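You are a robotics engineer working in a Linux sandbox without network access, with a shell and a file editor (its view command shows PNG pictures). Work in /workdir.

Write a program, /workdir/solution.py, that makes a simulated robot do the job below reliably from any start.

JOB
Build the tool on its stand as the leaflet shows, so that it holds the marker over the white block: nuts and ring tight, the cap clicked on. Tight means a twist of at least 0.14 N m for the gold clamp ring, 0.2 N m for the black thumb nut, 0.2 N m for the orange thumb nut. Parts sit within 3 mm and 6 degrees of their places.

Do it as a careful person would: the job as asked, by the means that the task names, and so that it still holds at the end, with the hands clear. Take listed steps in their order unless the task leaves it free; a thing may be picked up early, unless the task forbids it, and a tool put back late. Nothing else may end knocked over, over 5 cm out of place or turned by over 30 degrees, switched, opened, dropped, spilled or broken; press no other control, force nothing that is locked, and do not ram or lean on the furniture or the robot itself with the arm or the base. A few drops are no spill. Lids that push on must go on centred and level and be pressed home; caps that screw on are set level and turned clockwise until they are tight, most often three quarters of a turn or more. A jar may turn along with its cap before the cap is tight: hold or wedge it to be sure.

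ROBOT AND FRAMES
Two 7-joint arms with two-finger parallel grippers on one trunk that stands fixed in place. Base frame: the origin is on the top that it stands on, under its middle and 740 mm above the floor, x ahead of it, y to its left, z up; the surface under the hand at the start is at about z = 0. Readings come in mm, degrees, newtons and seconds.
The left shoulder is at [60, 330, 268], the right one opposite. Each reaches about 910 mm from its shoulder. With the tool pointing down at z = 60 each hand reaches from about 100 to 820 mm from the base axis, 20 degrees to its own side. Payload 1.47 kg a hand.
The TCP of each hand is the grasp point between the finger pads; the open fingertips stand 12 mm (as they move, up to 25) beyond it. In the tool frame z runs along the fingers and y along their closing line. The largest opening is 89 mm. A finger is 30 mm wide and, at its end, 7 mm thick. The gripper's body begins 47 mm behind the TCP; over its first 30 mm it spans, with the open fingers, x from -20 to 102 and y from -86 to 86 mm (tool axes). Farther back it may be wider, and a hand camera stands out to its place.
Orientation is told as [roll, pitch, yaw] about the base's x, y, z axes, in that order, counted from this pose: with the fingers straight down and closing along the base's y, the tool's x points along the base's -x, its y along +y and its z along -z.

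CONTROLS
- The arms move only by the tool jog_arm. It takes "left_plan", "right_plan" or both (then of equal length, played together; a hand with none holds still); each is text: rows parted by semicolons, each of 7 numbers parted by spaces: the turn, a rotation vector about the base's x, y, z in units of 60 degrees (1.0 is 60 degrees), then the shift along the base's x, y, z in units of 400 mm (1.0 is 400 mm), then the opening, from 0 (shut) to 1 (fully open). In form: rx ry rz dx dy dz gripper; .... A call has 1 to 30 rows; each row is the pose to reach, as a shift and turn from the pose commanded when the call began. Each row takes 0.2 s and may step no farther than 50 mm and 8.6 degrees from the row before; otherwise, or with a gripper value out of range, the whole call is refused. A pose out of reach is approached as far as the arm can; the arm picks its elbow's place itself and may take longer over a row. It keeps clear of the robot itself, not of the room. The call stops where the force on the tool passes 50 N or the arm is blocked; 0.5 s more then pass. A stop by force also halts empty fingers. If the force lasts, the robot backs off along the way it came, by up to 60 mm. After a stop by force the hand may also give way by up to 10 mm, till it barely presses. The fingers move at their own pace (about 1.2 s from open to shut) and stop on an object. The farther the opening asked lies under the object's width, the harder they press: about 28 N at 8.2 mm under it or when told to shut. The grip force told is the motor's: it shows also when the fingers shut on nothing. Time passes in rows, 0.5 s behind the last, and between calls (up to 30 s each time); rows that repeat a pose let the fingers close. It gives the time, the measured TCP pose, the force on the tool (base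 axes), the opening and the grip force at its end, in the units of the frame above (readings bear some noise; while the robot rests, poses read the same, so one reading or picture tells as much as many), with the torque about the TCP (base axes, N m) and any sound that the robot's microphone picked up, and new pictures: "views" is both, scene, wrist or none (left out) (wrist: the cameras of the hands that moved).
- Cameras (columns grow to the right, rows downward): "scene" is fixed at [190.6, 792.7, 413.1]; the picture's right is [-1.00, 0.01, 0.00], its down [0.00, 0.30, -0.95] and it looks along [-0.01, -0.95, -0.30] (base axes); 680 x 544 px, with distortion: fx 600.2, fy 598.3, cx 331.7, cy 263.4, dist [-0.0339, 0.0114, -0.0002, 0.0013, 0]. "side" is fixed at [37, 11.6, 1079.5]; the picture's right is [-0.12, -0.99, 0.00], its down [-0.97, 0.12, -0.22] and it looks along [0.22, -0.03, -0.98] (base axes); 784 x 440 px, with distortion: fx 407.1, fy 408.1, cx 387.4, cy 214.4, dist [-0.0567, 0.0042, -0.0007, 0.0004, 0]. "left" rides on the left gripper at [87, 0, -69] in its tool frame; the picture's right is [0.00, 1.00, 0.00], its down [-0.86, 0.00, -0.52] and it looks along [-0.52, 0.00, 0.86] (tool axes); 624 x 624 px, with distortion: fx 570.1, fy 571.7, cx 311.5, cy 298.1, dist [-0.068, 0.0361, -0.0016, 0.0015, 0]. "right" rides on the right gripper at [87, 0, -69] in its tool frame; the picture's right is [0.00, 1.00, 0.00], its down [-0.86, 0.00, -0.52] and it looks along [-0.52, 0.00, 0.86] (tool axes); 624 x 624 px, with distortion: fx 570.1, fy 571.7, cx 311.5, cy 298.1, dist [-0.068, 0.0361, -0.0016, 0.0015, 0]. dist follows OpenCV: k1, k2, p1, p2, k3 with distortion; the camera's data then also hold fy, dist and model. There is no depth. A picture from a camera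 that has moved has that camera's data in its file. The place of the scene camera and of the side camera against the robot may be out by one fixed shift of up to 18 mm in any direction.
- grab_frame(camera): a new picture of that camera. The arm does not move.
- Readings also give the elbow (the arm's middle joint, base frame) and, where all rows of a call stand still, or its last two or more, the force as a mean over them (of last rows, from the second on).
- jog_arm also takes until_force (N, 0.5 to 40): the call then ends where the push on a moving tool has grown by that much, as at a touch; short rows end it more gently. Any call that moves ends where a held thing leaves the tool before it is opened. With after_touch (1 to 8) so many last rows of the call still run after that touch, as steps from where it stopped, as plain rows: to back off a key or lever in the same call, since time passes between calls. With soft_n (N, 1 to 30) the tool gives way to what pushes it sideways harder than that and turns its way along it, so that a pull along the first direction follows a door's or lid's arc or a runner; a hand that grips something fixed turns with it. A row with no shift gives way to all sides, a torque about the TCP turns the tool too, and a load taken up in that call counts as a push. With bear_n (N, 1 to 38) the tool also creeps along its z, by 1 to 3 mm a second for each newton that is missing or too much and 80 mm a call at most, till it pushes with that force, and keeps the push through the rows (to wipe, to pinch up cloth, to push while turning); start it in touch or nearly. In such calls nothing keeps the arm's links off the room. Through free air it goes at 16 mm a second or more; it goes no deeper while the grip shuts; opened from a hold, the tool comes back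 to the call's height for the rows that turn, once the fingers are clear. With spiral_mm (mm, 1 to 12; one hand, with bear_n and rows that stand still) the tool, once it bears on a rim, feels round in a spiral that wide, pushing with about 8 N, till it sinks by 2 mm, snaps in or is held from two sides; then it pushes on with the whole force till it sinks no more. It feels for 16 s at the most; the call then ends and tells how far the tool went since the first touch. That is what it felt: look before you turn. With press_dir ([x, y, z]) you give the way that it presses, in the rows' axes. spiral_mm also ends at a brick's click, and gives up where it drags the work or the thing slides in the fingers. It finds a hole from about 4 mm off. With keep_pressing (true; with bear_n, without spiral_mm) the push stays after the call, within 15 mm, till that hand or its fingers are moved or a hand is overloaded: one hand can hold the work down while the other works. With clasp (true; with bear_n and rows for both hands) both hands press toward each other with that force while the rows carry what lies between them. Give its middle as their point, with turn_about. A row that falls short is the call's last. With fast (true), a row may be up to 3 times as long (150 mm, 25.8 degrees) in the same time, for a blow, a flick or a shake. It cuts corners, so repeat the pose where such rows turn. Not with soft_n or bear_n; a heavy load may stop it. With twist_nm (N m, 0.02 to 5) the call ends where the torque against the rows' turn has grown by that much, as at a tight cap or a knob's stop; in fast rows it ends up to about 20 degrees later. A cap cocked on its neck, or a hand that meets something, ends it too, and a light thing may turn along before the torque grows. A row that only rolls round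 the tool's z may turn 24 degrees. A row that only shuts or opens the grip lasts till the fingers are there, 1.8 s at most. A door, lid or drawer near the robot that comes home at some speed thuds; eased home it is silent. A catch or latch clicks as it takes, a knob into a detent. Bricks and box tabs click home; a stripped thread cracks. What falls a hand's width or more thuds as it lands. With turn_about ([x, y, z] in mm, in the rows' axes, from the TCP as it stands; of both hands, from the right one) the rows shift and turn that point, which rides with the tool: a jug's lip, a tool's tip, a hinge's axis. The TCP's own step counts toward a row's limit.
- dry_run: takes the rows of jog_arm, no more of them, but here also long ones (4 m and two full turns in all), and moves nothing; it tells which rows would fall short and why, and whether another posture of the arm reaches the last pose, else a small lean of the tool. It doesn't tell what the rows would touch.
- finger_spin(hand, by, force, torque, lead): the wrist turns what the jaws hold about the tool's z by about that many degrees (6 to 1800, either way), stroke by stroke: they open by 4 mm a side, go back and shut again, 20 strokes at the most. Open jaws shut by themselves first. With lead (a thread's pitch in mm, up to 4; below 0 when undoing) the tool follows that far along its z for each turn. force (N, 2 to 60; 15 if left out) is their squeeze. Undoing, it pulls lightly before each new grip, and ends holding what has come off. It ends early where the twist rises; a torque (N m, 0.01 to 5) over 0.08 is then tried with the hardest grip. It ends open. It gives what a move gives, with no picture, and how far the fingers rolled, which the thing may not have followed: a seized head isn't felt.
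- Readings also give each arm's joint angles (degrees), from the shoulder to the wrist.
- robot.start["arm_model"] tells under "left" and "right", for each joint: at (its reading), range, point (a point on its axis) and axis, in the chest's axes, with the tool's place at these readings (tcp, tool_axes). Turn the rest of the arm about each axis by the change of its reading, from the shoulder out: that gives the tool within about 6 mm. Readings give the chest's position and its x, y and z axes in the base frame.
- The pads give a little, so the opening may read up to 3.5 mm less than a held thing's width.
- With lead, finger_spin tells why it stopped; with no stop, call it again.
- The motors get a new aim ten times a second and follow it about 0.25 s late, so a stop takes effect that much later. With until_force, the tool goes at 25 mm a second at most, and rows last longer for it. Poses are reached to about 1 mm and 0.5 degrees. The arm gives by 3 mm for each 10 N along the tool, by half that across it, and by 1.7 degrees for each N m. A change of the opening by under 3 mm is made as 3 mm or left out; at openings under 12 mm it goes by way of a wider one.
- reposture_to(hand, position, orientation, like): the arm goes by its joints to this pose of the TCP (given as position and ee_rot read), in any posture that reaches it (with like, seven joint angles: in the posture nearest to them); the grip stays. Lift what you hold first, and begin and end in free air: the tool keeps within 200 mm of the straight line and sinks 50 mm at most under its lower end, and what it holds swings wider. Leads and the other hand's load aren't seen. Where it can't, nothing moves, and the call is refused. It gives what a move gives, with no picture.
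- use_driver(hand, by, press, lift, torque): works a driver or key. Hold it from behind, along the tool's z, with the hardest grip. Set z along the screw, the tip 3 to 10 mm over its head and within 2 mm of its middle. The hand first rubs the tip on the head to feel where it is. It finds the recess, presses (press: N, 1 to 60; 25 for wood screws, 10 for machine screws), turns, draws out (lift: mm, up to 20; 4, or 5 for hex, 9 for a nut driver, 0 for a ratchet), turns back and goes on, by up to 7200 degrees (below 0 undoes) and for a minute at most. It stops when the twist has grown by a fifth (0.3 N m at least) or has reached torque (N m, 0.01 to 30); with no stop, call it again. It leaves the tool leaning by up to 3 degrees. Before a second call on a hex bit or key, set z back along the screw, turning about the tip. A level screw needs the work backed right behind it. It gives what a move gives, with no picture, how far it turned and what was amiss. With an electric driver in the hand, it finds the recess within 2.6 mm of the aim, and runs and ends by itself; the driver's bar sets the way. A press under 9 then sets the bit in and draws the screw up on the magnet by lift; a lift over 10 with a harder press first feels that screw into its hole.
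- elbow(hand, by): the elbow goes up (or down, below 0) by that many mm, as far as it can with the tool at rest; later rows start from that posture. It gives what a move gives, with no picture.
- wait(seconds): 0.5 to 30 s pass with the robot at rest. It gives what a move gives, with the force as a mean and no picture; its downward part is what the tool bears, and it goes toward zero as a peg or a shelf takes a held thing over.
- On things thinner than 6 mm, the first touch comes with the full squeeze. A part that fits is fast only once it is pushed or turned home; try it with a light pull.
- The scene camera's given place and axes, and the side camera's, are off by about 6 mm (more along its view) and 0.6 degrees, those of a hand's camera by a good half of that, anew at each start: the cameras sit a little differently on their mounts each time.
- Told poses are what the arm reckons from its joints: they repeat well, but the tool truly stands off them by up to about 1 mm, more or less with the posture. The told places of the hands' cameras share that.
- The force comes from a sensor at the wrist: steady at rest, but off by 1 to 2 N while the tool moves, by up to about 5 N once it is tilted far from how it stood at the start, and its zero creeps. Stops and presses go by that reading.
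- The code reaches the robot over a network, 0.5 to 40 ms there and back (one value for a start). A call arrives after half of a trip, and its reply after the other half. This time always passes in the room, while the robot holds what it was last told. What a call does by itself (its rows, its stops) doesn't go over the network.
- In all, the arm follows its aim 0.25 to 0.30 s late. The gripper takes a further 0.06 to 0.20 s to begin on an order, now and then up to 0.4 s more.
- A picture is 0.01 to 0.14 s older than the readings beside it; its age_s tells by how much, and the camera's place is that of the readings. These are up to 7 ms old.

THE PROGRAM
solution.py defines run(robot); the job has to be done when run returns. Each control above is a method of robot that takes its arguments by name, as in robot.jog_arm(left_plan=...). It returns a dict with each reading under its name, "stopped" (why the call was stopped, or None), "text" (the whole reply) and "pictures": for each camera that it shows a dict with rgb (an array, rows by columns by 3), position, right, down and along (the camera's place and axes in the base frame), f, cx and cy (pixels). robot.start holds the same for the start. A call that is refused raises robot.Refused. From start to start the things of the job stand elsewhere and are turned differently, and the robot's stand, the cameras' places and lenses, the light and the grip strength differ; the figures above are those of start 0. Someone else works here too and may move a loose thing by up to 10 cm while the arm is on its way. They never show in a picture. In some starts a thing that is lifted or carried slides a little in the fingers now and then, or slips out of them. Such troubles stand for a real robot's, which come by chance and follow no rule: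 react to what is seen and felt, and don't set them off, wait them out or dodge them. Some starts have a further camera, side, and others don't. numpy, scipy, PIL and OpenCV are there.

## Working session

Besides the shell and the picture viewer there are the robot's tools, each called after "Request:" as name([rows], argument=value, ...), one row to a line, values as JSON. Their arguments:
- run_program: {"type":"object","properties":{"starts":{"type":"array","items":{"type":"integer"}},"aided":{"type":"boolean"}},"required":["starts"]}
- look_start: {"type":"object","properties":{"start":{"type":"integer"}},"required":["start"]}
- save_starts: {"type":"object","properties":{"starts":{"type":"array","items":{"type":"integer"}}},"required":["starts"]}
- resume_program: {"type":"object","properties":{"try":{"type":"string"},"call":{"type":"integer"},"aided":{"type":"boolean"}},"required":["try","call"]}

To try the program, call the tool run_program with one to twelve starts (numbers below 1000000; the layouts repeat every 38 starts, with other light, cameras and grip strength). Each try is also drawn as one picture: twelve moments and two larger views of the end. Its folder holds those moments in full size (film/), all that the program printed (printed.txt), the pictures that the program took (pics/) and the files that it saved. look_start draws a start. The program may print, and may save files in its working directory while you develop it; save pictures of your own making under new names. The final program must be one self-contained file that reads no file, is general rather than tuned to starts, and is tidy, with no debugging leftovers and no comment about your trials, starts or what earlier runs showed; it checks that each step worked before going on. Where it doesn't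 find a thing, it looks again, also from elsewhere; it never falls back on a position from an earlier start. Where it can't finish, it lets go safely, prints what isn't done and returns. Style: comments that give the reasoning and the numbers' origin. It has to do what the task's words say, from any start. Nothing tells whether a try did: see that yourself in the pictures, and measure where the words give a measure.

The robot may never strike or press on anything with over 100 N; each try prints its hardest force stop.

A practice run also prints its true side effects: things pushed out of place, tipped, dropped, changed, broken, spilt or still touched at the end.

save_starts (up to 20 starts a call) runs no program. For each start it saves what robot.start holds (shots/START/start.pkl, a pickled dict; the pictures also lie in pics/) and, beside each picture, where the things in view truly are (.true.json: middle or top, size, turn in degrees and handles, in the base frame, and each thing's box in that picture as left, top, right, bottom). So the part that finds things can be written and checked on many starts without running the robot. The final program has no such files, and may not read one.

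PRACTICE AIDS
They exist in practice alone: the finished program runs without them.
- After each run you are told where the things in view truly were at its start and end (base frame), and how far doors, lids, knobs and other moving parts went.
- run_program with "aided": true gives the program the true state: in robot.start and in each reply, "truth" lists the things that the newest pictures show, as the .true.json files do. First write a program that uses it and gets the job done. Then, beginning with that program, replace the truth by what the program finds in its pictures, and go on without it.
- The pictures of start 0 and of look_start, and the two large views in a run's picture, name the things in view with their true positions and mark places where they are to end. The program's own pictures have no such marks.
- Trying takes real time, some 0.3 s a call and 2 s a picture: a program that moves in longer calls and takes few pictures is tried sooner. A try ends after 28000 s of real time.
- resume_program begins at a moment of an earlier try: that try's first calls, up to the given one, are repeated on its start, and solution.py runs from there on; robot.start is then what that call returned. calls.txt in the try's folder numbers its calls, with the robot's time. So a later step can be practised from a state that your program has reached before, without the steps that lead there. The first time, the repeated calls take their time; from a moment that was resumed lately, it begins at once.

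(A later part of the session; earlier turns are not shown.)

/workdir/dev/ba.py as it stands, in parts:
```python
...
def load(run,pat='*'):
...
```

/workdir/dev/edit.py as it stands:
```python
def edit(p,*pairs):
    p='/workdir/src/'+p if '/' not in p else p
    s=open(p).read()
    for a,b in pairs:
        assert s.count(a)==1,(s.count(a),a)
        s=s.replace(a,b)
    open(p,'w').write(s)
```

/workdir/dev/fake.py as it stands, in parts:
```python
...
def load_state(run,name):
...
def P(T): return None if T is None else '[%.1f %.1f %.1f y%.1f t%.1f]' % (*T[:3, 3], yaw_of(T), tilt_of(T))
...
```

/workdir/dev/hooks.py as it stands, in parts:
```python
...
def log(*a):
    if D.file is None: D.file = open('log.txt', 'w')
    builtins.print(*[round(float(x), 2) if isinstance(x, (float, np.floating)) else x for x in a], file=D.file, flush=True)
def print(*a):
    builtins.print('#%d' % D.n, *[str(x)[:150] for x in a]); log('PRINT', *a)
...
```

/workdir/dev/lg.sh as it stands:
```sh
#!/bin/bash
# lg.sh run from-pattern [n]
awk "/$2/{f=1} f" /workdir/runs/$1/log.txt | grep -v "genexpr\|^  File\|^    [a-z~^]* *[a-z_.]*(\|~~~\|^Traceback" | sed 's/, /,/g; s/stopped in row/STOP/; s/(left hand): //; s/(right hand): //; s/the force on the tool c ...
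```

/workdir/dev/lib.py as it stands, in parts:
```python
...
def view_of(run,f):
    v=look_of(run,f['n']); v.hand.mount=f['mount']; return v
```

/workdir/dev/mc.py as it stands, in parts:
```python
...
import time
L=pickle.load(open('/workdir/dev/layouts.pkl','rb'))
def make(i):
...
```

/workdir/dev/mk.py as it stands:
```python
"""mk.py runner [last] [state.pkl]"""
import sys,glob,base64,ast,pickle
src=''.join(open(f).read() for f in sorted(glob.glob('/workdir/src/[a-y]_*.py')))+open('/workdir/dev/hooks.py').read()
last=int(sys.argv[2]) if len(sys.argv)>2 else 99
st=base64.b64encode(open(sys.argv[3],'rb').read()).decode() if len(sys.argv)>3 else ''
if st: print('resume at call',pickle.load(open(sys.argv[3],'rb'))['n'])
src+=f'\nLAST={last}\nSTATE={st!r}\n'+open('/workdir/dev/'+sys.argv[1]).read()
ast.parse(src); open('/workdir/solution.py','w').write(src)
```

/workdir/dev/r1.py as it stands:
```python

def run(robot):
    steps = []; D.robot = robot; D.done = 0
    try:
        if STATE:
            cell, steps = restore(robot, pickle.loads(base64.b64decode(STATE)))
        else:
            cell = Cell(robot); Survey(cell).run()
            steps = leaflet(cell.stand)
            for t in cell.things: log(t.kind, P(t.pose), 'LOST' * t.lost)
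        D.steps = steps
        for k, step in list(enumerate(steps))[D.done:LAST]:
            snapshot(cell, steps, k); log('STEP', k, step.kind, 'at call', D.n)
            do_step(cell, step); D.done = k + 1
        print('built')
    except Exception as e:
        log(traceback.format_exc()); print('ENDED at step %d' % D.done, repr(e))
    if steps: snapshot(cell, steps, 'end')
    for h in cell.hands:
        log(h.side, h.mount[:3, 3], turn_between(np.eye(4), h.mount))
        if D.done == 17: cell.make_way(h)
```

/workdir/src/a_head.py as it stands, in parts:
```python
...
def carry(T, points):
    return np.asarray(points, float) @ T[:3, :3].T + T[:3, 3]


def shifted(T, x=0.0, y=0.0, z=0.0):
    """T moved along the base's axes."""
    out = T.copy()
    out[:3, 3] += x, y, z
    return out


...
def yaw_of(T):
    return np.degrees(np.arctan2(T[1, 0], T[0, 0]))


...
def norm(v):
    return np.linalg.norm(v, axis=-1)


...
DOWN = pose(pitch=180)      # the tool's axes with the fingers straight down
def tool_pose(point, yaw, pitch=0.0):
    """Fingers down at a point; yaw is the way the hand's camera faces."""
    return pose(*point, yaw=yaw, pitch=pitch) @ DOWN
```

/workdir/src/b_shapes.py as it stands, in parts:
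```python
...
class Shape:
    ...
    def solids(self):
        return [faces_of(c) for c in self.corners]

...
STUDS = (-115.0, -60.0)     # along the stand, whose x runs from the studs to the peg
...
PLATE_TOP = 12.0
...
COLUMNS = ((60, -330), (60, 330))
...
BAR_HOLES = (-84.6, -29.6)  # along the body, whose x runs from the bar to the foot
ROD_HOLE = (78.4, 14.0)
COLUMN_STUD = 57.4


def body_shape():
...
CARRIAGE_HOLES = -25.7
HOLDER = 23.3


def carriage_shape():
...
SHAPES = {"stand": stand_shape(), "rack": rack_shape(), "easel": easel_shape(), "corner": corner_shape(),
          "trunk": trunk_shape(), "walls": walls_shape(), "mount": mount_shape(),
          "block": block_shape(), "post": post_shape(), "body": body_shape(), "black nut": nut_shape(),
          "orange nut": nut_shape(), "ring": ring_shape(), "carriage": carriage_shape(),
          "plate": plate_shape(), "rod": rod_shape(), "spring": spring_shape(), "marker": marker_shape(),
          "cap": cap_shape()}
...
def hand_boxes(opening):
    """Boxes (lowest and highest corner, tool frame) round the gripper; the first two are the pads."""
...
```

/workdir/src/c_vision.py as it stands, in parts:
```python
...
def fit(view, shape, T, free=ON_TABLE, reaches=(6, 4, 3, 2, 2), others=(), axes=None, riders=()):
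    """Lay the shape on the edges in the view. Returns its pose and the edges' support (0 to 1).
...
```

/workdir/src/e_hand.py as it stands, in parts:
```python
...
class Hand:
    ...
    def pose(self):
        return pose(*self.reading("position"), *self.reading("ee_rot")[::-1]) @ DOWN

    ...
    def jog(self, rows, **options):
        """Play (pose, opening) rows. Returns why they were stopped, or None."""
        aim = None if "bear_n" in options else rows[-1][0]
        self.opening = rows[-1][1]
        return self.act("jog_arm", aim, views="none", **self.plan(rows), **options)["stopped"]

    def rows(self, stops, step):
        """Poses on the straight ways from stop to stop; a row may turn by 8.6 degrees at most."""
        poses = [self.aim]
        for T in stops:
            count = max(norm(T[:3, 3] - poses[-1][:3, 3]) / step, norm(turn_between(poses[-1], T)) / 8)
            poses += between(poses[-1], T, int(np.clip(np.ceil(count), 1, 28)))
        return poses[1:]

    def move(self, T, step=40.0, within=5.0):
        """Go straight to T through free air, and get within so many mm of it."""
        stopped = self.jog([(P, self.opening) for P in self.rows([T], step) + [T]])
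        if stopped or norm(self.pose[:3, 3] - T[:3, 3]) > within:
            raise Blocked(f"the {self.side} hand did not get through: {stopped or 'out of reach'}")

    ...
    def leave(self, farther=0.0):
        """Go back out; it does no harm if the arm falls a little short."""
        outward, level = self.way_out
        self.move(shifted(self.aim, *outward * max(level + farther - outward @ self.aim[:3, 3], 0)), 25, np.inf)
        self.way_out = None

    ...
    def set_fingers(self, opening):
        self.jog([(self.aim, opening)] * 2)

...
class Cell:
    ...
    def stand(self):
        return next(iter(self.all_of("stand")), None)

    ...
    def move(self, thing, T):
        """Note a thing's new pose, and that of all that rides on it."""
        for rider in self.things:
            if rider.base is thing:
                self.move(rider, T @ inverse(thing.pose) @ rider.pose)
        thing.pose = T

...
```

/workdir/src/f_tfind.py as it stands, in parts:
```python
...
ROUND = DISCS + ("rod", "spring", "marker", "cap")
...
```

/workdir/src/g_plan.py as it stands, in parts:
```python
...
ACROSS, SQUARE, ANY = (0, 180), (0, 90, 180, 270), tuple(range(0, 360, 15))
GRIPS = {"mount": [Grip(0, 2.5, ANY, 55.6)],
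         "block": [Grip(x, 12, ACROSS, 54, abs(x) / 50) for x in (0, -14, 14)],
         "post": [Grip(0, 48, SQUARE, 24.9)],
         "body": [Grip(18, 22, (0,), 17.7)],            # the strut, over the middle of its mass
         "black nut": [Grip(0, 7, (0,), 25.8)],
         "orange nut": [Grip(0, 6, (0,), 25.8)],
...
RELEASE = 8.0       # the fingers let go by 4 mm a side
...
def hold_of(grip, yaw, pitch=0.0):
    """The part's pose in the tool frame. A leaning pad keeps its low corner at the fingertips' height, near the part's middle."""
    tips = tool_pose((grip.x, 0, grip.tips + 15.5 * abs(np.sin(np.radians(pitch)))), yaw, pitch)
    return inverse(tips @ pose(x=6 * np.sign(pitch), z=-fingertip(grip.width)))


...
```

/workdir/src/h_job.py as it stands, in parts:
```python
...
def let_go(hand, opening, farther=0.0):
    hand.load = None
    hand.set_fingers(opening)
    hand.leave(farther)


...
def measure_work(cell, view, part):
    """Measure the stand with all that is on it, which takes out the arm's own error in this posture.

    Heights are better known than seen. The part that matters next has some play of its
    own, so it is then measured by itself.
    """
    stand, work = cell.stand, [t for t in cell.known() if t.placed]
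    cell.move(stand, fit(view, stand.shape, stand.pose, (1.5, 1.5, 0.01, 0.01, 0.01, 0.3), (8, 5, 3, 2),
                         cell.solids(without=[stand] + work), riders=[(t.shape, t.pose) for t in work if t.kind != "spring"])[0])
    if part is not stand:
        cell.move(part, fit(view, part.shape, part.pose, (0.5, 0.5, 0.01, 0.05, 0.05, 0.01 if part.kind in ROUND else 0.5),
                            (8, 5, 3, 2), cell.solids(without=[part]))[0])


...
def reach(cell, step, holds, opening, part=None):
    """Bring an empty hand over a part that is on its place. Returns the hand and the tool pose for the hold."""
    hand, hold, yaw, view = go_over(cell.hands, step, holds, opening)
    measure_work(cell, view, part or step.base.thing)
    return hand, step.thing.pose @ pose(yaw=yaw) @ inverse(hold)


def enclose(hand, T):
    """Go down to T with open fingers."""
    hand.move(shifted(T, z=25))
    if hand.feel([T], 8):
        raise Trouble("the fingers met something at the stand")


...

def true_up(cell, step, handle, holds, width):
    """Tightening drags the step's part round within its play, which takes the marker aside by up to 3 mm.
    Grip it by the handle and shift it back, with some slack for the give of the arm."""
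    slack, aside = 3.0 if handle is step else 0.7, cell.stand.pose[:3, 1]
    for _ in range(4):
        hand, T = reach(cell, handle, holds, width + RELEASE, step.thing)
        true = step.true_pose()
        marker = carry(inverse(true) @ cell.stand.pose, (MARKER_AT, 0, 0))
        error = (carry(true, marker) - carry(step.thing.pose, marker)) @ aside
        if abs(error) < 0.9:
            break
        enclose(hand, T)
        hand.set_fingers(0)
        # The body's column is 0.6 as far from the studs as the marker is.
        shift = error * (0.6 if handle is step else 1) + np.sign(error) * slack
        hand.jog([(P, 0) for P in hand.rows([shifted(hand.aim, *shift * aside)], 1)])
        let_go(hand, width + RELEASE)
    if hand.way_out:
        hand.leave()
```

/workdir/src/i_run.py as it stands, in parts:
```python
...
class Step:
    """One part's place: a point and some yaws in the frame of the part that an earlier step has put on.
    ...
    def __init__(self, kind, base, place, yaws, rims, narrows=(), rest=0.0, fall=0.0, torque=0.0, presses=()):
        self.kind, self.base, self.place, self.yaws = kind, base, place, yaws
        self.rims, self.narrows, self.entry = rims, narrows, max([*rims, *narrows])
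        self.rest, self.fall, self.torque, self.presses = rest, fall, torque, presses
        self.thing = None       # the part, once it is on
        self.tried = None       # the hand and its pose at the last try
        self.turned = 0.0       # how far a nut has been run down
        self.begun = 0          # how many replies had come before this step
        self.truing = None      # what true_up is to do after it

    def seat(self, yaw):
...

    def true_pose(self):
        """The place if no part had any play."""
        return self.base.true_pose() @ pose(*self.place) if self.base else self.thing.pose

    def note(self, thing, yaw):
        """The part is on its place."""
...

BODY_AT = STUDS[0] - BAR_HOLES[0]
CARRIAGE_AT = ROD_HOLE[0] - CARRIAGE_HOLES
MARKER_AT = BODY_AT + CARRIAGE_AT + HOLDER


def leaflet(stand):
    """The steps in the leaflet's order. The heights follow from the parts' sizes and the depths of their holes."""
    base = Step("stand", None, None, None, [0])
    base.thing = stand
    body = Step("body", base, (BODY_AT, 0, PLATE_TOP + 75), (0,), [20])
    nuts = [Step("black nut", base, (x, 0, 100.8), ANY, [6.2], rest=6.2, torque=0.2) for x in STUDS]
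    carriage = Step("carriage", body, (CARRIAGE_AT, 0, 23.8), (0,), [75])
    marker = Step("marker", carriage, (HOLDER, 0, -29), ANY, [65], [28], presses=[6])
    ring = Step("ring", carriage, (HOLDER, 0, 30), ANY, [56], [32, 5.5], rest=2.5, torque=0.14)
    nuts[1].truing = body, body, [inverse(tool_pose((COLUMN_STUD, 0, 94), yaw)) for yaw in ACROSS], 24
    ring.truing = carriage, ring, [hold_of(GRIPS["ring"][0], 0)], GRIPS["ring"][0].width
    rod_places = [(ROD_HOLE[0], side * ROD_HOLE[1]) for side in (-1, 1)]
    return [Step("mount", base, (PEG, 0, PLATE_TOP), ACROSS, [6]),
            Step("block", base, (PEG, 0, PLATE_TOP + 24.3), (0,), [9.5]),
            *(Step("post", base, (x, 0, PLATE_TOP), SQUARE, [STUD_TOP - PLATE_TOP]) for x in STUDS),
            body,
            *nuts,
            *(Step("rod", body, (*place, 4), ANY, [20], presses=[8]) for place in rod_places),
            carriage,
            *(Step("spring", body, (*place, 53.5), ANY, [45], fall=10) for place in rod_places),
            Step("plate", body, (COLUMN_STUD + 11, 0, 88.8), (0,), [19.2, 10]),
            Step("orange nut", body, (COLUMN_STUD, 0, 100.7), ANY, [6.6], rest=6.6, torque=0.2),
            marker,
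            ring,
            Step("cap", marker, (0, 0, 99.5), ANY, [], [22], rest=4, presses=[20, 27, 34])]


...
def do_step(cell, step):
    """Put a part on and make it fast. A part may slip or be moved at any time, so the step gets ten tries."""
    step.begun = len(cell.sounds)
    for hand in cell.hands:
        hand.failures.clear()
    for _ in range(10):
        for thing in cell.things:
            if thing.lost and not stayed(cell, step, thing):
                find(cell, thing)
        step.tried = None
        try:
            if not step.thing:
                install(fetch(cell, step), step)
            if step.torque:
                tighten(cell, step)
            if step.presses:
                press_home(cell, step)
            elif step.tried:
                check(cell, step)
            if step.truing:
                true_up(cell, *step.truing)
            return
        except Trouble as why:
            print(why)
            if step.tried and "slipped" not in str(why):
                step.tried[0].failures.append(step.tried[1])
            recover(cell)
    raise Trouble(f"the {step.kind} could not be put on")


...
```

```bash
cd /workdir; cat > dev/t23.py <<'E'
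from fake import *
import re
for run in sys.argv[1:]:
    L=open(f'/workdir/runs/{run}/log.txt').read().split('\n')
    cell,steps=load_state(run,'7'); print('==',run)
    fits=pickle.load(open(f'/workdir/runs/{run}/fits.pkl','rb'))[0]
    step=0; what=''
    for l in L:
        if l.startswith('STEP'): step=int(l.split()[1])
        if l.startswith(' >'): what=l
        g=re.match(r'  #(\d+) look',l)
        if g and 4<=step<=7:
            n=int(g[1]); F=[f for f in fits if f['n']==n and f['kind']=='stand']
            if not F: continue
            v=view_of(run,F[0]); S=F[0]['T']
            body=S@pose(BODY_AT,0,PLATE_TOP+75)
            S2,s2=fit(v,SHAPES['stand'],S,(1.5,1.5,.01,.01,.01,.5),(8,5,3,2),[(SHAPES['body'],body)]+[(SHAPES[k],T) for k,T in F[0]['riders'] if k!='body'])
            B,s=fit(v,SHAPES['body'],body,(1,1,.01,.05,.05,1),(8,5,3,2))
            R=inverse(cell.stand.pose)
            R=inverse(S2)@B
            print(step,what,n,'stand %.2f yaw %.2f'%(s2,yaw_of(S2)),'body %.2f yaw %.2f rel %.2f'%(s,yaw_of(B),yaw_of(R)),'marker y %.1f'%carry(R,(CARRIAGE_AT+HOLDER,0,0))[1], 'studs y %.1f %.1f'%tuple(carry(R,[(x,0,0) for x in BAR_HOLES])[:,1]))
E
cd dev; python t23.py 031_start11 031_start13 031_start14 025_start10
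```

```text
== 031_start11
4  > install body 176 stand 0.77 yaw -89.94 body 0.12 yaw -89.73 rel 0.21 marker y 1.4 studs y 0.6 0.8
4  > check body 181 stand 0.96 yaw -89.93 body 0.64 yaw -89.74 rel 0.19 marker y 0.4 studs y -0.3 -0.2
5  > install black nut 193 stand 0.84 yaw -89.87 body 0.57 yaw -88.80 rel 1.06 marker y 2.4 studs y -1.6 -0.5
5  > tighten black nut 202 stand 0.95 yaw -89.89 body 0.53 yaw -89.52 rel 0.38 marker y 0.9 studs y -0.4 -0.1
5  > check black nut 253 stand 0.96 yaw -89.91 body 0.70 yaw -90.35 rel -0.44 marker y -1.3 studs y 0.4 -0.1
6  > install black nut 270 stand 0.90 yaw -90.00 body 0.61 yaw -90.72 rel -0.72 marker y -1.8 studs y 0.9 0.2
6  > tighten black nut 279 stand 0.89 yaw -89.99 body 0.68 yaw -90.68 rel -0.69 marker y -1.6 studs y 0.9 0.2
6  > check black nut 409 stand 1.00 yaw -89.93 body 0.67 yaw -90.79 rel -0.86 marker y -2.1 studs y 1.1 0.3
6  > true_up body body 413 stand 0.95 yaw -89.94 body 0.68 yaw -90.73 rel -0.79 marker y -1.9 studs y 1.1 0.3
6  > true_up body body 421 stand 0.95 yaw -89.91 body 0.66 yaw -90.57 rel -0.66 marker y -1.3 studs y 1.1 0.5
6  > true_up body body 429 stand 0.97 yaw -89.93 body 0.68 yaw -90.51 rel -0.57 marker y -1.1 studs y 1.0 0.5
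6  > true_up body body 437 stand 0.95 yaw -89.91 body 0.69 yaw -90.45 rel -0.55 marker y -0.8 studs y 1.2 0.7
7  > install rod 448 stand 0.92 yaw -89.95 body 0.74 yaw -90.15 rel -0.20 marker y -0.3 studs y 0.4 0.2
7  > press_home rod 455 stand 0.90 yaw -89.97 body 0.82 yaw -90.44 rel -0.47 marker y -1.1 studs y 0.6 0.2
== 031_start13
4  > install body 172 stand 0.56 yaw -89.95 body 0.09 yaw -90.45 rel -0.50 marker y -1.5 studs y 0.4 -0.1
4  > check body 186 stand 0.94 yaw -89.84 body 0.57 yaw -90.40 rel -0.56 marker y -1.8 studs y 0.3 -0.3
5  > install black nut 198 stand 0.69 yaw -90.27 body 0.67 yaw -91.31 rel -1.04 marker y -2.8 studs y 1.1 0.1
5  > tighten black nut 208 stand 0.92 yaw -90.19 body 0.59 yaw -91.50 rel -1.31 marker y -4.0 studs y 0.9 -0.4
5  > check black nut 252 stand 0.97 yaw -90.01 body 0.72 yaw -90.78 rel -0.77 marker y -2.6 studs y 0.2 -0.5
6  > install black nut 265 stand 0.96 yaw -90.05 body 0.60 yaw -90.87 rel -0.83 marker y -2.8 studs y 0.3 -0.5
6  > tighten black nut 274 stand 0.94 yaw -89.96 body 0.74 yaw -91.06 rel -1.10 marker y -3.4 studs y 0.7 -0.4
6  > check black nut 390 stand 1.00 yaw -90.00 body 0.68 yaw -90.74 rel -0.73 marker y -2.8 studs y -0.1 -0.8
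6  > true_up body body 394 stand 1.00 yaw -89.97 body 0.77 yaw -90.92 rel -0.95 marker y -3.1 studs y 0.5 -0.5
6  > true_up body body 402 stand 0.97 yaw -89.94 body 0.83 yaw -90.53 rel -0.59 marker y -1.9 studs y 0.3 -0.3
6  > true_up body body 410 stand 0.98 yaw -90.01 body 0.81 yaw -90.51 rel -0.49 marker y -1.5 studs y 0.3 -0.1
6  > true_up body body 418 stand 0.77 yaw -89.86 body 0.83 yaw -90.47 rel -0.61 marker y -1.7 studs y 0.6 -0.0
7  > install rod 434 stand 0.96 yaw -90.01 body 0.74 yaw -90.81 rel -0.80 marker y -1.5 studs y 1.5 0.7
7  > press_home rod 450 stand 0.96 yaw -89.97 body 0.75 yaw -90.69 rel -0.72 marker y -2.5 studs y 0.2 -0.5
== 031_start14
4  > install body 166 stand 0.92 yaw -90.04 body 0.13 yaw -90.09 rel -0.06 marker y -1.3 studs y -1.1 -1.2
4  > check body 171 stand 0.93 yaw -89.93 body 0.66 yaw -89.88 rel 0.05 marker y -0.2 studs y -0.4 -0.3
5  > install black nut 188 stand 0.87 yaw -89.89 body 0.41 yaw -90.24 rel -0.36 marker y -1.1 studs y 0.3 -0.1
5  > tighten black nut 197 stand 0.88 yaw -90.06 body 0.46 yaw -90.04 rel 0.02 marker y 0.0 studs y -0.1 -0.0
5  > check black nut 309 stand 0.95 yaw -89.96 body 0.66 yaw -90.98 rel -1.02 marker y -3.1 studs y 0.7 -0.3
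6  > install black nut 342 stand 0.94 yaw -89.97 body 0.60 yaw -90.93 rel -0.96 marker y -2.7 studs y 0.9 -0.0
6  > tighten black nut 351 stand 0.88 yaw -89.96 body 0.66 yaw -90.90 rel -0.95 marker y -3.0 studs y 0.5 -0.4
6  > check black nut 542 stand 0.97 yaw -89.97 body 0.68 yaw -90.74 rel -0.77 marker y -2.4 studs y 0.4 -0.3
6  > true_up body body 545 stand 0.92 yaw -89.92 body 0.76 yaw -90.88 rel -0.96 marker y -2.9 studs y 0.7 -0.3
6  > true_up body body 553 stand 0.95 yaw -89.88 body 0.76 yaw -90.84 rel -0.97 marker y -2.7 studs y 0.9 -0.0
6  > true_up body body 561 stand 0.94 yaw -89.87 body 0.75 yaw -90.76 rel -0.89 marker y -2.4 studs y 0.8 -0.0
6  > true_up body body 569 stand 0.94 yaw -89.86 body 0.77 yaw -90.72 rel -0.86 marker y -2.2 studs y 1.0 0.1
7  > install rod 585 stand 0.80 yaw -89.98 body 0.76 yaw -90.58 rel -0.60 marker y -1.7 studs y 0.6 -0.0
7  > press_home rod 592 stand 0.95 yaw -89.88 body 0.74 yaw -90.69 rel -0.81 marker y -2.7 studs y 0.3 -0.4
== 025_start10
4  > install body 171 stand 0.78 yaw -90.02 body 0.19 yaw -89.79 rel 0.23 marker y 1.3 studs y 0.4 0.7
4  > check body 176 stand 0.97 yaw -90.01 body 0.68 yaw -89.84 rel 0.16 marker y 0.4 studs y -0.2 -0.1
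5  > install black nut 188 stand 0.94 yaw -90.02 body 0.54 yaw -89.00 rel 1.01 marker y 2.1 studs y -1.7 -0.7
5  > tighten black nut 197 stand 0.95 yaw -90.04 body 0.51 yaw -89.12 rel 0.92 marker y 1.8 studs y -1.6 -0.7
5  > check black nut 235 stand 0.96 yaw -90.02 body 0.64 yaw -90.69 rel -0.67 marker y -2.0 studs y 0.5 -0.2
6  > install black nut 267 stand 0.98 yaw -90.03 body 0.56 yaw -90.91 rel -0.88 marker y -2.2 studs y 1.0 0.2
6  > tighten black nut 276 stand 0.97 yaw -89.96 body 0.69 yaw -90.99 rel -1.03 marker y -2.6 studs y 1.2 0.2
6  > check black nut 419 stand 0.98 yaw -89.99 body 0.67 yaw -91.00 rel -1.01 marker y -2.6 studs y 1.2 0.2
6  > true_up body body 423 stand 0.97 yaw -90.00 body 0.72 yaw -90.83 rel -0.83 marker y -2.2 studs y 0.8 0.0
6  > true_up body body 431 stand 0.99 yaw -89.97 body 0.67 yaw -90.74 rel -0.77 marker y -1.8 studs y 1.0 0.3
6  > true_up body body 439 stand 0.97 yaw -89.99 body 0.72 yaw -90.46 rel -0.47 marker y -1.0 studs y 0.7 0.3
6  > true_up body body 447 stand 0.99 yaw -89.96 body 0.69 yaw -90.44 rel -0.48 marker y -0.8 studs y 1.0 0.5
7  > install rod 463 stand 0.97 yaw -89.97 body 0.70 yaw -90.60 rel -0.62 marker y -0.9 studs y 1.4 0.8
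7  > press_home rod 470 stand 0.90 yaw -90.07 body 0.77 yaw -90.64 rel -0.57 marker y -1.6 studs y 0.5 -0.0
```

```bash
cd /workdir; cat dev/edit.py; cat > /tmp/e.py <<'E'
import sys; sys.path.insert(0,'/workdir/dev')
from edit import edit
s=open('/workdir/src/h_job.py').read()
i=s.index('def true_up(')
s=s[:i]+'''def true_up(cell, step):
    """Tightening the first nut drags the body round within the play of its holes, which would take the marker
    aside by up to 3 mm. While one nut alone holds the body, it can still be swung back by its column."""
    body, width = step.thing, 24
    for _ in range(4):
        hand, T = reach(cell, step, [inverse(tool_pose((COLUMN_STUD, 0, 94), yaw)) for yaw in ACROSS], width + RELEASE, body)
        # The aim is 0.6 mm past the line, as the ring will drag the carriage back by twice that.
        error = 0.6 - carry(inverse(cell.stand.pose) @ body.pose, (CARRIAGE_AT + HOLDER, 0, 0))[1]
        if abs(error) < 0.9:
            break
        enclose(hand, T)
        hand.set_fingers(0)
        # The column is two thirds as far from the nut as the marker is; the arm gives by a millimetre.
        shift = (error * 2 / 3 + np.sign(error)) * cell.stand.pose[:3, 1]
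        hand.jog([(P, 0) for P in hand.rows([shifted(hand.aim, *shift)], 1)])
        let_go(hand, width + RELEASE)
    if hand.way_out:
        hand.leave()
'''
open('/workdir/src/h_job.py','w').write(s)
edit('h_job.py',('''    Heights are better known than seen. The part that matters next has some play of its
    own, so it is then measured by itself.
''','''    Heights are better known than seen. The part that matters next has some play of its own, so it
    is then measured by itself; a start to one side, where a twist may have dragged it, must fit clearly better.
'''),('''        cell.move(part, fit(view, part.shape, part.pose, (0.5, 0.5, 0.01, 0.05, 0.05, 0.01 if part.kind in ROUND else 0.5),
                            (8, 5, 3, 2), cell.solids(without=[part]))[0])
''','''        free = 0.5, 0.5, 0.01, 0.05, 0.05, 0.01 if part.kind in ROUND else 0.5
        fits = [fit(view, part.shape, shifted(part.pose, *aside * stand.pose[:3, 1]), free, (8, 5, 3, 2), cell.solids(without=[part]))
                for aside in (0, -1.5, 1.5)]
        cell.move(part, fits[np.argmax([support for _, support in fits] + np.array([0.1, 0, 0]))][0])
'''))
edit('i_run.py',('''        self.truing = None      # what true_up is to do after it
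''','''        self.truing = None      # the step whose part is to be trued up after this one
'''),('''BODY_AT = STUDS[0] - BAR_HOLES[0]
CARRIAGE_AT = ROD_HOLE[0] - CARRIAGE_HOLES
MARKER_AT = BODY_AT + CARRIAGE_AT + HOLDER


''',''),('''    def true_pose(self):
        """The place if no part had any play."""
        return self.base.true_pose() @ pose(*self.place) if self.base else self.thing.pose

''',''),('''    nuts[1].truing = body, body, [inverse(tool_pose((COLUMN_STUD, 0, 94), yaw)) for yaw in ACROSS], 24
    ring.truing = carriage, ring, [hold_of(GRIPS["ring"][0], 0)], GRIPS["ring"][0].width
''',''),('''    ring = Step("ring", carriage, (HOLDER, 0, 30), ANY, [56], [32, 5.5], rest=2.5, torque=0.14)
''',''),('''            ring,
''','''            Step("ring", carriage, (HOLDER, 0, 30), ANY, [56], [32, 5.5], rest=2.5, torque=0.14),
'''),('''    carriage = Step(''','''    nuts[0].truing = body
    carriage = Step('''),('true_up(cell, *step.truing)','true_up(cell, step.truing)'))
edit('b_shapes.py',('''HOLDER = 23.3
''','''HOLDER = 23.3
CARRIAGE_AT = ROD_HOLE[0] - CARRIAGE_HOLES      # along the body
'''),('''COLUMN_STUD = 57.4
''','''COLUMN_STUD = 57.4
BODY_AT = STUDS[0] - BAR_HOLES[0]       # along the stand
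'''))
E
python /tmp/e.py; grep -n "truing\|true_pose\|MARKER_AT" -r src dev/mc*.py; W=150 dev/lg.sh 031_start14 "> tighten black nut" 200 | grep -B14 "> check" | head -20
```

```text
def edit(p,*pairs):
    p='/workdir/src/'+p if '/' not in p else p
    s=open(p).read()
    for a,b in pairs:
        assert s.count(a)==1,(s.count(a),a)
        s=s.replace(a,b)
    open(p,'w').write(s)
src/i_run.py:21:        self.truing = None      # the step whose part is to be trued up after this one
src/i_run.py:43:    nuts[0].truing = body
src/i_run.py:97:            if step.truing:
src/i_run.py:98:                true_up(cell, step.truing)
dev/mc.py:68:            if step.truing and step.kind!='ring': out.append('U'+stroke_of(cell,step.truing[1],step.truing[2],step.truing[3]+RELEASE))
  #295 t516/610 jog r 2  [289.4,150.6,132.3] [0.0,0.0,-38.3] F [-0.2,0.6,-0.2] M [0.05,-0.14,0.29] w 25.2 25.5
  #296 t516/611 jog r 2  [289.8,150.3,132.4] [0.2,0.0,-41.4] F [0.0,0.4,-0.1] M [0.07,-0.15,0.28] w 25.7 24.9
  #297 t517/612 jog r 2  [289.8,150.4,132.3] [0.2,0.0,-44.5] F [-0.5,-1.0,1.2] M [-0.05,0.02,0.26] w 25.7 24.8
  #298 t518/614 jog r 2  [289.5,150.7,132.3] [0.1,0.0,-47.5] F [-0.3,0.2,0.1] M [0.02,-0.01,0.19] w 26.0 24.9
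  #299 t519/615 jog r 2  [289.8,150.3,132.3] [0.2,0.1,-50.3] F [0.2,-0.3,0.3] M [0.01,-0.1,0.24] w 26.0 24.9
  #300 t520/617 jog r 2  [289.6,150.6,132.3] [0.2,0.1,-53.4] F [-0.4,0.4,-0.6] M [0.14,-0.21,0.13] w 26.0 24.6
  #301 t521/618 jog r 2  [289.9,150.3,132.3] [0.2,0.0,-56.6] F [-0.6,-0.8,1.0] M [-0.04,0.01,0.15] w 26.0 24.6
  #302 t522/619 jog r 2  [290.2,150.3,132.4] [0.1,0.0,-59.5] F [-0.1,0.2,-0.1] M [-0.05,0.01,0.12] w 25.7 24.7
  #303 t523/621 jog r 2  [290.3,150.2,132.3] [0.1,0.0,-62.7] F [-0.1,0.9,-0.2] M [0.07,-0.19,0.03] w 25.7 25.4
  #304 t524/622 jog r 2  [290.2,150.5,132.3] [0.1,0.0,-65.5] F [-0.1,-0.2,0.2] M [0.0,0.01,0.18] w 25.2 25.0
  #305 t525/623 jog r 2  [290.1,150.8,132.3] [0.1,0.0,-68.3] F [0.2,0.3,0.1] M [-0.02,-0.07,0.29] w 25.2 24.5
  #306 t526/625 jog r 2  [290.2,150.4,132.3] [0.2,0.1,-71.4] F [-0.2,0.2,0.5] M [-0.04,0.03,0.34] w 25.7 24.2
  #307 t527/626 jog r 2  [290.2,150.4,132.3] [0.2,0.1,-71.9] F [-0.3,0.4,0.0] M [-0.05,-0.07,0.0] w 33.7 0.0
  #308 t528/627 jog r 4  [290.3,150.1,198.8] [0.2,0.1,-72.0] F [0.0,0.1,-0.4] M [-0.02,-0.01,0.0] w 33.7 0.1
 > check black nut
```

```bash
cd /workdir; sed -i "s/if step.truing and step.kind!='ring': out.append.*/pass/" dev/mc.py; python dev/mk.py r1.py 99; python - <<'E'
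import re
for f in ('/tmp/mc_n0.txt','/tmp/mc_n1.txt'):
    for l in open(f):
        p=l.strip().split(' | ')
        bad=[x for x in p if 'NONE' in x or 'LOOP' in x or any(float(v)>9 for v in re.findall(r'[lr](\d+\.\d)',x))]
        print(p[0].split()[1],bad)
E
cat > dev/t24.py <<'E'
from fake import *
cell,steps=load_state('031_start14','16')
fits=pickle.load(open(f'/workdir/runs/031_start14/fits.pkl','rb'))[0]
v=view_of('031_start14',[f for f in fits if f['n']==964][0])
print(P(steps[14].thing.pose)); measure_work(cell,v,steps[14].thing); print(P(steps[14].thing.pose))
E
cd dev; python t24.py
```

```text
0 ['pos l9.2', 'rin r9.7,Tl0.8:60']
2 []
4 ['bla l10.3/-15(9s),l3.2,Tl3.2:40,U0.0']
6 []
8 []
10 ['N 10 mou r11.6/-30,r4.5', 'pla r10.2/30,r0.3']
12 ['blo r11.0/-30,r0.0']
14 []
1 []
3 ['blo r10.4', 'pos l11.2/-30,r4.2']
5 []
7 ['N 7 mou r9.3/-30,l2.3']
9 ['N 9 mou r9.5', 'bla l10.7/30(11s),r1.2,Tr1.2:40,U0.0']
11 ['bod NONE(1s)']
13 ['car l9.8/-30,r0.7']
15 ['bla l9.2/-30(9s),r1.2,Tr1.2:40,U0.0', 'car r9.1/30,r0.7', 'pla r11.6/-15,r0.3']
17 []
19 []
[284.8 -61.0 81.7 y-91.9 t0.1]
[287.5 -61.8 81.7 y-91.8 t0.1]
```

```bash
cd /workdir; cat dev/mc.py; W=200 dev/lg.sh 031_start11 "STEP 4" 22 | grep -v "fit\|look"
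```

```text
"""mc.py mode layouts...: offline planning over layouts; mode n = nominal, d = with drops"""
from fake import *
import time
L=pickle.load(open('/workdir/dev/layouts.pkl','rb'))
def make(i):
    cell=Cell(Fake(i)); d=L[i]; S=d['stand']
    cell.things+=[Thing('stand',S),Thing('easel',d['easel']),Thing('rack',d['rack']),Thing('walls',pose(*S[:2,3]))]+[Thing('corner',pose(*(S[:2,3]+c))) for c in CORNERS]
    rack=cell.all_of('rack')[0]
    cell.things+=[Thing(k,rack.pose@pose(x,0,z),rack) for k,x,z in IN_RACK]
    cell.things+=[Thing(k,pose(*c[:2],0,y)) for k,c,y in d['truth'] if k in ON_BENCH]
    if not cell.all_of('orange nut'): cell.things.append(Thing('orange nut',shifted(cell.all_of('ring')[0].pose,0,60)))
    return cell,leaflet(cell.stand)
def dropped(cell,thing,rng):
    kind,shape=thing.kind,thing.shape
    pts=np.concatenate([carry(t.pose,t.shape.skin) for t in cell.known(without=[thing])]); tree=cKDTree(pts[:,:2])
    while True:
        c=thing.middle[:2]+rng.normal(size=2)*(70 if kind in DISCS else 30 if kind in LONG else 15); yaw=rng.uniform(0,360)
        if not cell.on_bench(np.array([[*c,0]]))[0]: continue
        if kind in LONG:
            r=GRIPS[kind][0].width/2; half=shape.middle[2]; s=np.linspace(-half,half,41); d=pose(yaw=yaw)[:2,0]
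            h=np.array([pts[k,2].max(initial=0) for k in tree.query_ball_point(c+s[:,None]*d,max(r,2.5))])
            if h.max()>32: continue
            z,slope=max((h[a]+(h[b]-h[a])*(0-s[a])/(s[b]-s[a]),(h[b]-h[a])/(s[b]-s[a])) for a in range(20) for b in range(21,41))
            if abs(slope)>.7: continue
            return centred(shape,pose(yaw=yaw,pitch=90-np.degrees(np.arctan(slope))),np.r_[c,z+r])
        T=pose(yaw=yaw,pitch=rng.choice([0,0,0,90,180]) if kind in DISCS else 0)
        T=centred(shape,T,np.r_[c,0]); T=shifted(T,z=-carry(T,shape.skin)[:,2].min())
        h=np.array([pts[k,2].max(initial=0) for k in tree.query_ball_point(carry(T,shape.skin[::3])[:,:2],4)])
        if h.max()<1: return T
        if h.max()-h.min()<1 and h.max()<21: return shifted(T,z=h.max())
def chain(cell,step,only=None):
    out=[]
    for _ in range(4):
        t0=time.time(); cost,thing,pick,spot=plan(cell,step,[(t,t.pose) for t in cell.all_of(step.kind) if not t.placed and (only is None or t is only)])
        if pick is None: return out+['NONE(%.0fs)'%(time.time()-t0)],None,None
        out.append('%s%.1f'%(pick.hand.side[0],cost)+('/%d'%pick.pitch if pick.pitch else '')+('(%.0fs)'%(time.time()-t0) if time.time()-t0>8 else ''))
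        if spot is None: return out,thing,pick
        thing.pose,thing.base=come_to_rest(thing.shape,spot),None
    return out+['LOOP'],None,None
def stroke_of(cell,step,holds,opening):
    opts=[(*best_seat(Surroundings(h,[step.thing],later=True),step,hold,opening),h,hold) for h in cell.hands for hold in holds]
    c,yaw,q,h,hold=min(opts,key=lambda o:o[0])
    if yaw is None: return 'NOROOM'
    if not step.torque: return '%.1f'%c
    T=step.thing.pose@pose(yaw=yaw)@inverse(hold); Q=h.arm.postures(T); cell.robot.setq(h.side,Q[norm(Q-q).argmin()],T); cell.readings=cell.robot.r
    keep=m.Surroundings.__init__.__defaults__; m.Surroundings.__init__.__defaults__=((),True,0.0)
    try: return '%s%.1f:%d'%(h.side[0],c,swing(h,T,step.thing)[1])
    except Trouble: return 'NOSWING'
    finally: m.Surroundings.__init__.__defaults__=keep
if __name__=='__main__':
  mode=sys.argv[1]
  for i in map(int,sys.argv[2:]):
    cell,steps=make(i); rng=np.random.default_rng(i+int(os.environ.get('SEED',0))); line=[]
    for k,step in enumerate(steps):
        if mode=='d':
            thing=[t for t in cell.all_of(step.kind) if not t.placed][0]; keep=thing.pose,thing.base
            thing.pose=T=dropped(cell,thing,rng); thing.base=None
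            out,th,pick=chain(cell,step,thing); thing.pose,thing.base=keep
            print('D',i,k,step.kind,P(T),' '.join(out),flush=True)
            if th is None or float(out[0][1:].split('/')[0].split('(')[0])>14: pickle.dump(T,open(f'/tmp/mc_{i}_{k}_{os.environ.get("SEED",0)}.pkl','wb'))
        else:
            out,thing,pick=chain(cell,step)
            thing=thing or [t for t in cell.all_of(step.kind) if not t.placed][0]
        step.note(thing,0)
        if mode=='n':
            if step.torque: out.append('T'+stroke_of(cell,step,[hold_of(GRIPS[step.kind][0],0)],GRIPS[step.kind][0].width+RELEASE))
            if step.presses: out.append('P'+stroke_of(cell,step,[inverse(tool_pose((0,0,thing.shape.edges[:,2].max()+fingertip(0)),0))],0))
            pass
            line.append(step.kind[:3]+' '+','.join(out))
    if mode=='n': print('N',i,' | '.join(line),flush=True)
STEP 4 body at call 150
  PLAN body cost 9.1 (0.1s) left pick 9.1 pitch 0 graze False open 34 thing [201.9 288.0 -0.0 y-114.8 t0.0] spot None
  #151 t308/354 rep r 1  [454.8,-256.9,322.4] [-0.2,-0.2,115.3] F [-0.1,0.1,-0.1] M [-0.03,-0.02,0.0] w 32.5 0.1
  #152 t311/355 rep r 1  [334.5,-538.8,396.8] [0.1,-0.1,140.1] F [-0.3,0.2,0.3] M [-0.03,-0.04,0.0] w 32.5 0.1
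  #153 t313/356 rep r 1  [82.9,-599.0,459.8] [-0.2,0.2,164.8] F [0.1,-0.2,0.0] M [0.04,0.02,0.0] w 32.5 0.0
  #154 t316/358 rep l 1  [427.3,507.0,592.3] [30.9,70.1,-155.2] F [-1.7,-1.0,0.4] M [0.06,-0.01,0.17] w 32.5 0.1
  #155 t319/360 rep l 1  [497.2,363.0,444.6] [79.2,6.6,-106.8] F [-1.3,-0.5,0.3] M [0.01,0.01,0.13] w 32.5 0.1
  #156 t322/362 rep l 1  [194.5,271.7,161.9] [0.3,-0.1,-114.8] F [-0.2,-0.7,0.2] M [0.1,-0.03,-0.01] w 32.5 0.0
  #158 t322/363 jog l 2  [194.0,271.9,135.5] [-0.1,0.0,-114.8] F [-0.4,-0.6,0.2] M [0.09,-0.06,0.0] w 32.5 0.1
  #160 t324/365 jog l 2  [194.0,271.9,135.7] [-0.1,0.0,-114.8] F [-0.2,-0.7,0.2] M [0.11,-0.03,0.0] w 32.5 0.1
  #161 t329/368 jog l 23 {'until_force': 8} [193.8,272.0,48.6] [-0.1,0.0,-114.8] F [-0.6,-0.8,-0.8] M [0.12,-0.08,0.0] w 32.5 0.1
  #162 t330/369 jog l 2  [193.8,271.9,48.4] [-0.1,0.0,-114.8] F [0.0,-0.4,1.3] M [-0.04,0.0,0.03] w 18.1 27.7
  #164 t332/371 jog l 6  [193.6,271.7,163.6] [-0.1,-0.1,-114.8] F [-0.4,-0.5,-1.9] M [0.04,-0.04,-0.01] w 18.1 28.1
 > install body
  #165 reposture_to REFUSED reposture_to was refused: it found no way there; nothing moved
```

```bash
cd /workdir; cat dev/e11.py; ls runs/032*; head -c 1500 runs/032*/log.txt; for r in 12 13; do grep -n -B3 -A1 "REFUSED\|meet" runs/031_start$r/log.txt | cut -c1-260 | head -24; done
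```

```text
def run(robot):
    cell = Cell(robot); rng = np.random.default_rng(0); out = []; t0 = time.time()
    hand = cell.hands[0]
    while time.time() - t0 < 280:
        c = [(60, 330), (60, 330), (60, 330), (60, -330), (0, 0)][rng.integers(5)]
        r, a = rng.uniform(90, 220), np.radians(rng.uniform(-110, 110))
        lean = rng.choice([0, 0, 15, 30, 45]); way = rng.uniform(0, 360)
        T = pose(c[0] + r * np.cos(a), c[1] + r * np.sin(a), rng.uniform(15, 90), way, lean) @ pose(yaw=rng.uniform(0, 360)) @ DOWN
        around = Surroundings(hand, later=True); around.points = carry(pose(), SHAPES['trunk'].skin)
        if around.gap(hand_boxes(60), T) < 2 or not len(hand.arm.postures(T)): continue
        try: r = robot.dry_run(**hand.plan([(T, 60)]))
        except robot.Refused as e: r = {'text': 'REFUSED ' + str(e)}
        out.append((T, r['text'], {k: v for k, v in r.items() if k not in ('text', 'pictures')}))
    pickle.dump(out, open('dry.pkl', 'wb')); print(len(out))
calls.txt
dry.pkl
film
film.png
log.txt
pics
printed.txt
solution.py
PRINT 683
20-  #20 t44/54 rep r 1  [440.0, -339.3, 399.8] [-0.1, -0.1, 179.8] F [-0.1, 0.1, 0.0] M [-0.01, -0.02, -0.01] w 88.8 0.1
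21-  #21 look right
22-  #22 t47/60 rep r 1  [216.9, -206.4, 484.5] [4.9, -0.8, -118.1] F [0.0, 0.4, 0.5] M [-0.05, 0.01, 0.0] w 88.8 0.1
23:  #23 reposture_to REFUSED reposture_to was refused: it found no way there; nothing moved
24-PRINT reposture_to was refused: it found no way there; nothing moved; trying a higher way
--
156-  #102 t203/239 jog r 2  [185.9, -221.1, 124.2] [-0.1, -45.0, -94.8] F [1.1, -0.5, -1.8] M [-0.14, 0.14, -0.12] w 71.7 0.0
157-  #103 look right
158-    fit relocate block sup 0.85 d [-0.59 -1.77 -0.  ] [-0.  -0.   0.6]
159:  #104 t205/241 jog r 4  [179.7, -277.9, 69.1] [0.1, -44.9, -94.4] F [1.2, -0.4, -1.7] M [-0.13, 0.13, -0.12] w 71.7 0.0 right hand out of reach, approached as far as the arm can: row 3 (row 3: the arm would meet the robot's body; short by 8.0 mm and 0.0 d
160-PRINT the right hand did not get through: out of reach
--
168-  #110 t216/250 jog r 2  [183.8, -223.2, 123.8] [0.1, 44.9, 85.8] F [1.1, -0.2, -1.8] M [-0.16, 0.13, -0.12] w 71.7 0.0
169-  #111 look right
170-    fit relocate block sup 0.75 d [ 0.63  0.35 -0.  ] [-0.   -0.    0.28]
171:  #112 t217/252 jog r 4  [180.1, -277.6, 69.3] [0.1, 45.0, 85.8] F [1.3, -0.4, -1.6] M [-0.13, 0.16, -0.14] w 71.7 0.1 right hand out of reach, approached as far as the arm can: row 3 (row 3: the arm would meet the robot's body; short by 8.0 mm and 0.0 deg
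172-PRINT the right hand did not get through: out of reach
--
180-  #118 t228/261 jog r 2  [183.9, -223.4, 124.0] [-0.1, -44.9, -94.0] F [1.2, -0.4, -1.8] M [-0.14, 0.14, -0.12] w 71.7 0.1
181-  #119 look right
182-    fit relocate block sup 0.82 d [-0.58 -0.73 -0.  ] [-0.   -0.   -0.18]
183:  #120 t229/263 jog r 4  [180.1, -277.4, 70.1] [-0.1, -44.9, -94.1] F [1.2, -0.3, -1.7] M [-0.15, 0.14, -0.13] w 71.7 0.0 right hand out of reach, approached as far as the arm can: row 3 (row 3: the arm would meet the robot's body; short by 10.0 mm and 0.0
184-PRINT the right hand did not get through: out of reach
--
717-  #486 t842/1015 jog l 3  [136.9, 214.4, 155.9] [0.0, 0.0, -153.6] F [0.2, 1.1, 0.2] M [-0.15, 0.02, 0.0] w 63.6 0.0
718-  #487 look left
719-    fit relocate carriage sup 0.91 d [-0.52 -1.17 -0.  ] [-0.    0.   -0.21]
720:  #488 t844/1017 jog l 4  [136.1, 213.1, 116.8] [0.0, -0.1, -153.6] F [0.0, 0.8, 0.6] M [-0.1, -0.01, 0.01] w 63.6 0.0 left hand out of reach, approached as far as the arm can: row 2 (row 2: the arm would meet the robot's body; short by 24.0 mm and 0.0 deg
721-PRINT the left hand did not get through: out of reach
--
728-  #493 t852/1024 rep l 1  [276.9, 309.7, 764.8] [146.2, 17.8, -56.8] F [2.5, 1.8, -0.1] M [0.24, -0.29, -0.08] w 63.6 0.1
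729-  #494 t854/1026 rep l 1  [16.4, 114.0, 764.6] [-143.1, 5.4, -32.6] F [1.7, 1.3, 0.7] M [0.31, -0.22, -0.02] w 63.6 0.0
730-  #495 t856/1027 rep l 1  [61.4, -40.8, 452.8] [-71.1, 8.2, -6.9] F [-0.3, 0.4, 0.7] M [0.14, -0.04, 0.1] w 63.6 0.1
731:  #496 reposture_to REFUSED reposture_to was refused: it found no way there; nothing moved
732-PRINT reposture_to was refused: it found no way there; nothing moved; trying a higher way
--
735-  #499 t861/1032 jog l 5  [137.0, 212.2, 158.3] [-0.1, 0.2, 26.1] F [0.1, 0.9, 0.5] M [-0.12, 0.02, 0.01] w 63.6 0.0
736-  #500 look left
737-    fit relocate carriage sup 0.91 d [-0.01  1.24 -0.  ] [-0.  0. -0.]
738:  #501 t862/1033 jog l 4  [137.0, 212.2, 158.4] [-0.1, 0.2, 26.1] F [-0.1, 0.9, 0.3] M [-0.1, -0.02, 0.01] w 63.6 0.0 left hand out of reach, approached as far as the arm can: row 1 (row 1: the arm would meet the robot's body; short by 32.0 mm and 0.0 degr
739-PRINT the left hand did not get through: out of reach
--
750-  #510 t878/1045 jog l 4  [136.2, 214.6, 155.6] [0.2, 0.2, -153.8] F [0.2, 0.7, 0.5] M [-0.08, 0.02, 0.0] w 63.6 0.1
751-  #511 look left
752-    fit relocate carriage sup 0.92 d [ 0.37 -1.27 -0.  ] [-0.    0.    0.01]
753:  #512 t879/1047 jog l 4  [136.3, 214.4, 155.8] [0.2, 0.1, -153.8] F [0.1, 0.7, 0.6] M [-0.09, 0.01, 0.0] w 63.6 0.1 left hand out of reach, approached as far as the arm can: row 1 (row 1: the arm would meet the robot's body; short by 31.0 mm and 0.0 degre
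754-PRINT the left hand did not get through: out of reach
--
```

```bash
cd /workdir/dev; cat > t25.py <<'E'
from fake import *
AX=np.array([(*c,z) for c in COLUMNS for z in range(0,320,2)],float)
def d(T,w):
    B=hand_boxes(w); local=carry(inverse(T),AX); o=np.maximum(B[:,None,0]-local,local-B[:,None,1]).clip(0); g=np.sqrt((o*o).sum(-1)).min(1); return '%.0f(box%d)'%(g.min(),g.argmin())
for name,p,r,w in (('11 ok',(193.8,272,48.4),(0,0,-114.8),32.5),('11 ok',(194,272,162),(0,0,-114.8),32.5),('13 stop',(136.1,213.1,116.8),(0,0,-153.6),63.6),('13 stop',(137,212.2,158.4),(0,0,26.1),63.6),('13 stop',(136.3,214.4,155.8),(0,0,-153.8),63.6),('12 stop',(179.7,-277.9,69.1),(.1,-44.9,-94.4),71.7),('12 stop',(180.1,-277.6,69.3),(.1,45,85.8),71.7)):
    T=pose(*p,*r[::-1])@DOWN; print(name,d(T,w),d(T,88.8))
out=pickle.load(open(glob.glob('/workdir/runs/032*/dry.pkl')[0],'rb'))
import collections
for w in (88.8,60):
  H=collections.defaultdict(lambda:[0,0])
  for T,text,_ in out:
    if norm(T[:2,3]-(60,330))>230: continue
    g=float(d(T,w).split('(')[0]); H[int(g//5*5)]['no clear posture' in text]+=1
  print(w,sorted((k,v) for k,v in H.items() if k<115))
E
python t25.py
```

```text
11 ok 79(box7) 57(box7)
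11 ok 79(box7) 57(box7)
13 stop 60(box7) 50(box7)
13 stop 61(box6) 52(box6)
13 stop 59(box7) 49(box7)
12 stop 80(box3) 76(box3)
12 stop 81(box2) 77(box2)
88.8 [(35, [0, 1]), (40, [0, 5]), (45, [0, 11]), (50, [1, 30]), (55, [3, 19]), (60, [7, 18]), (65, [16, 10]), (70, [24, 6]), (75, [23, 3]), (80, [25, 1]), (85, [21, 0]), (90, [16, 0]), (95, [24, 0]), (100, [32, 0]), (105, [22, 1]), (110, [23, 0])]
60 [(45, [0, 1]), (50, [1, 28]), (55, [3, 30]), (60, [6, 18]), (65, [10, 12]), (70, [23, 1]), (75, [21, 10]), (80, [17, 4]), (85, [24, 0]), (90, [23, 0]), (95, [17, 0]), (100, [27, 0]), (105, [23, 1]), (110, [27, 0])]
```

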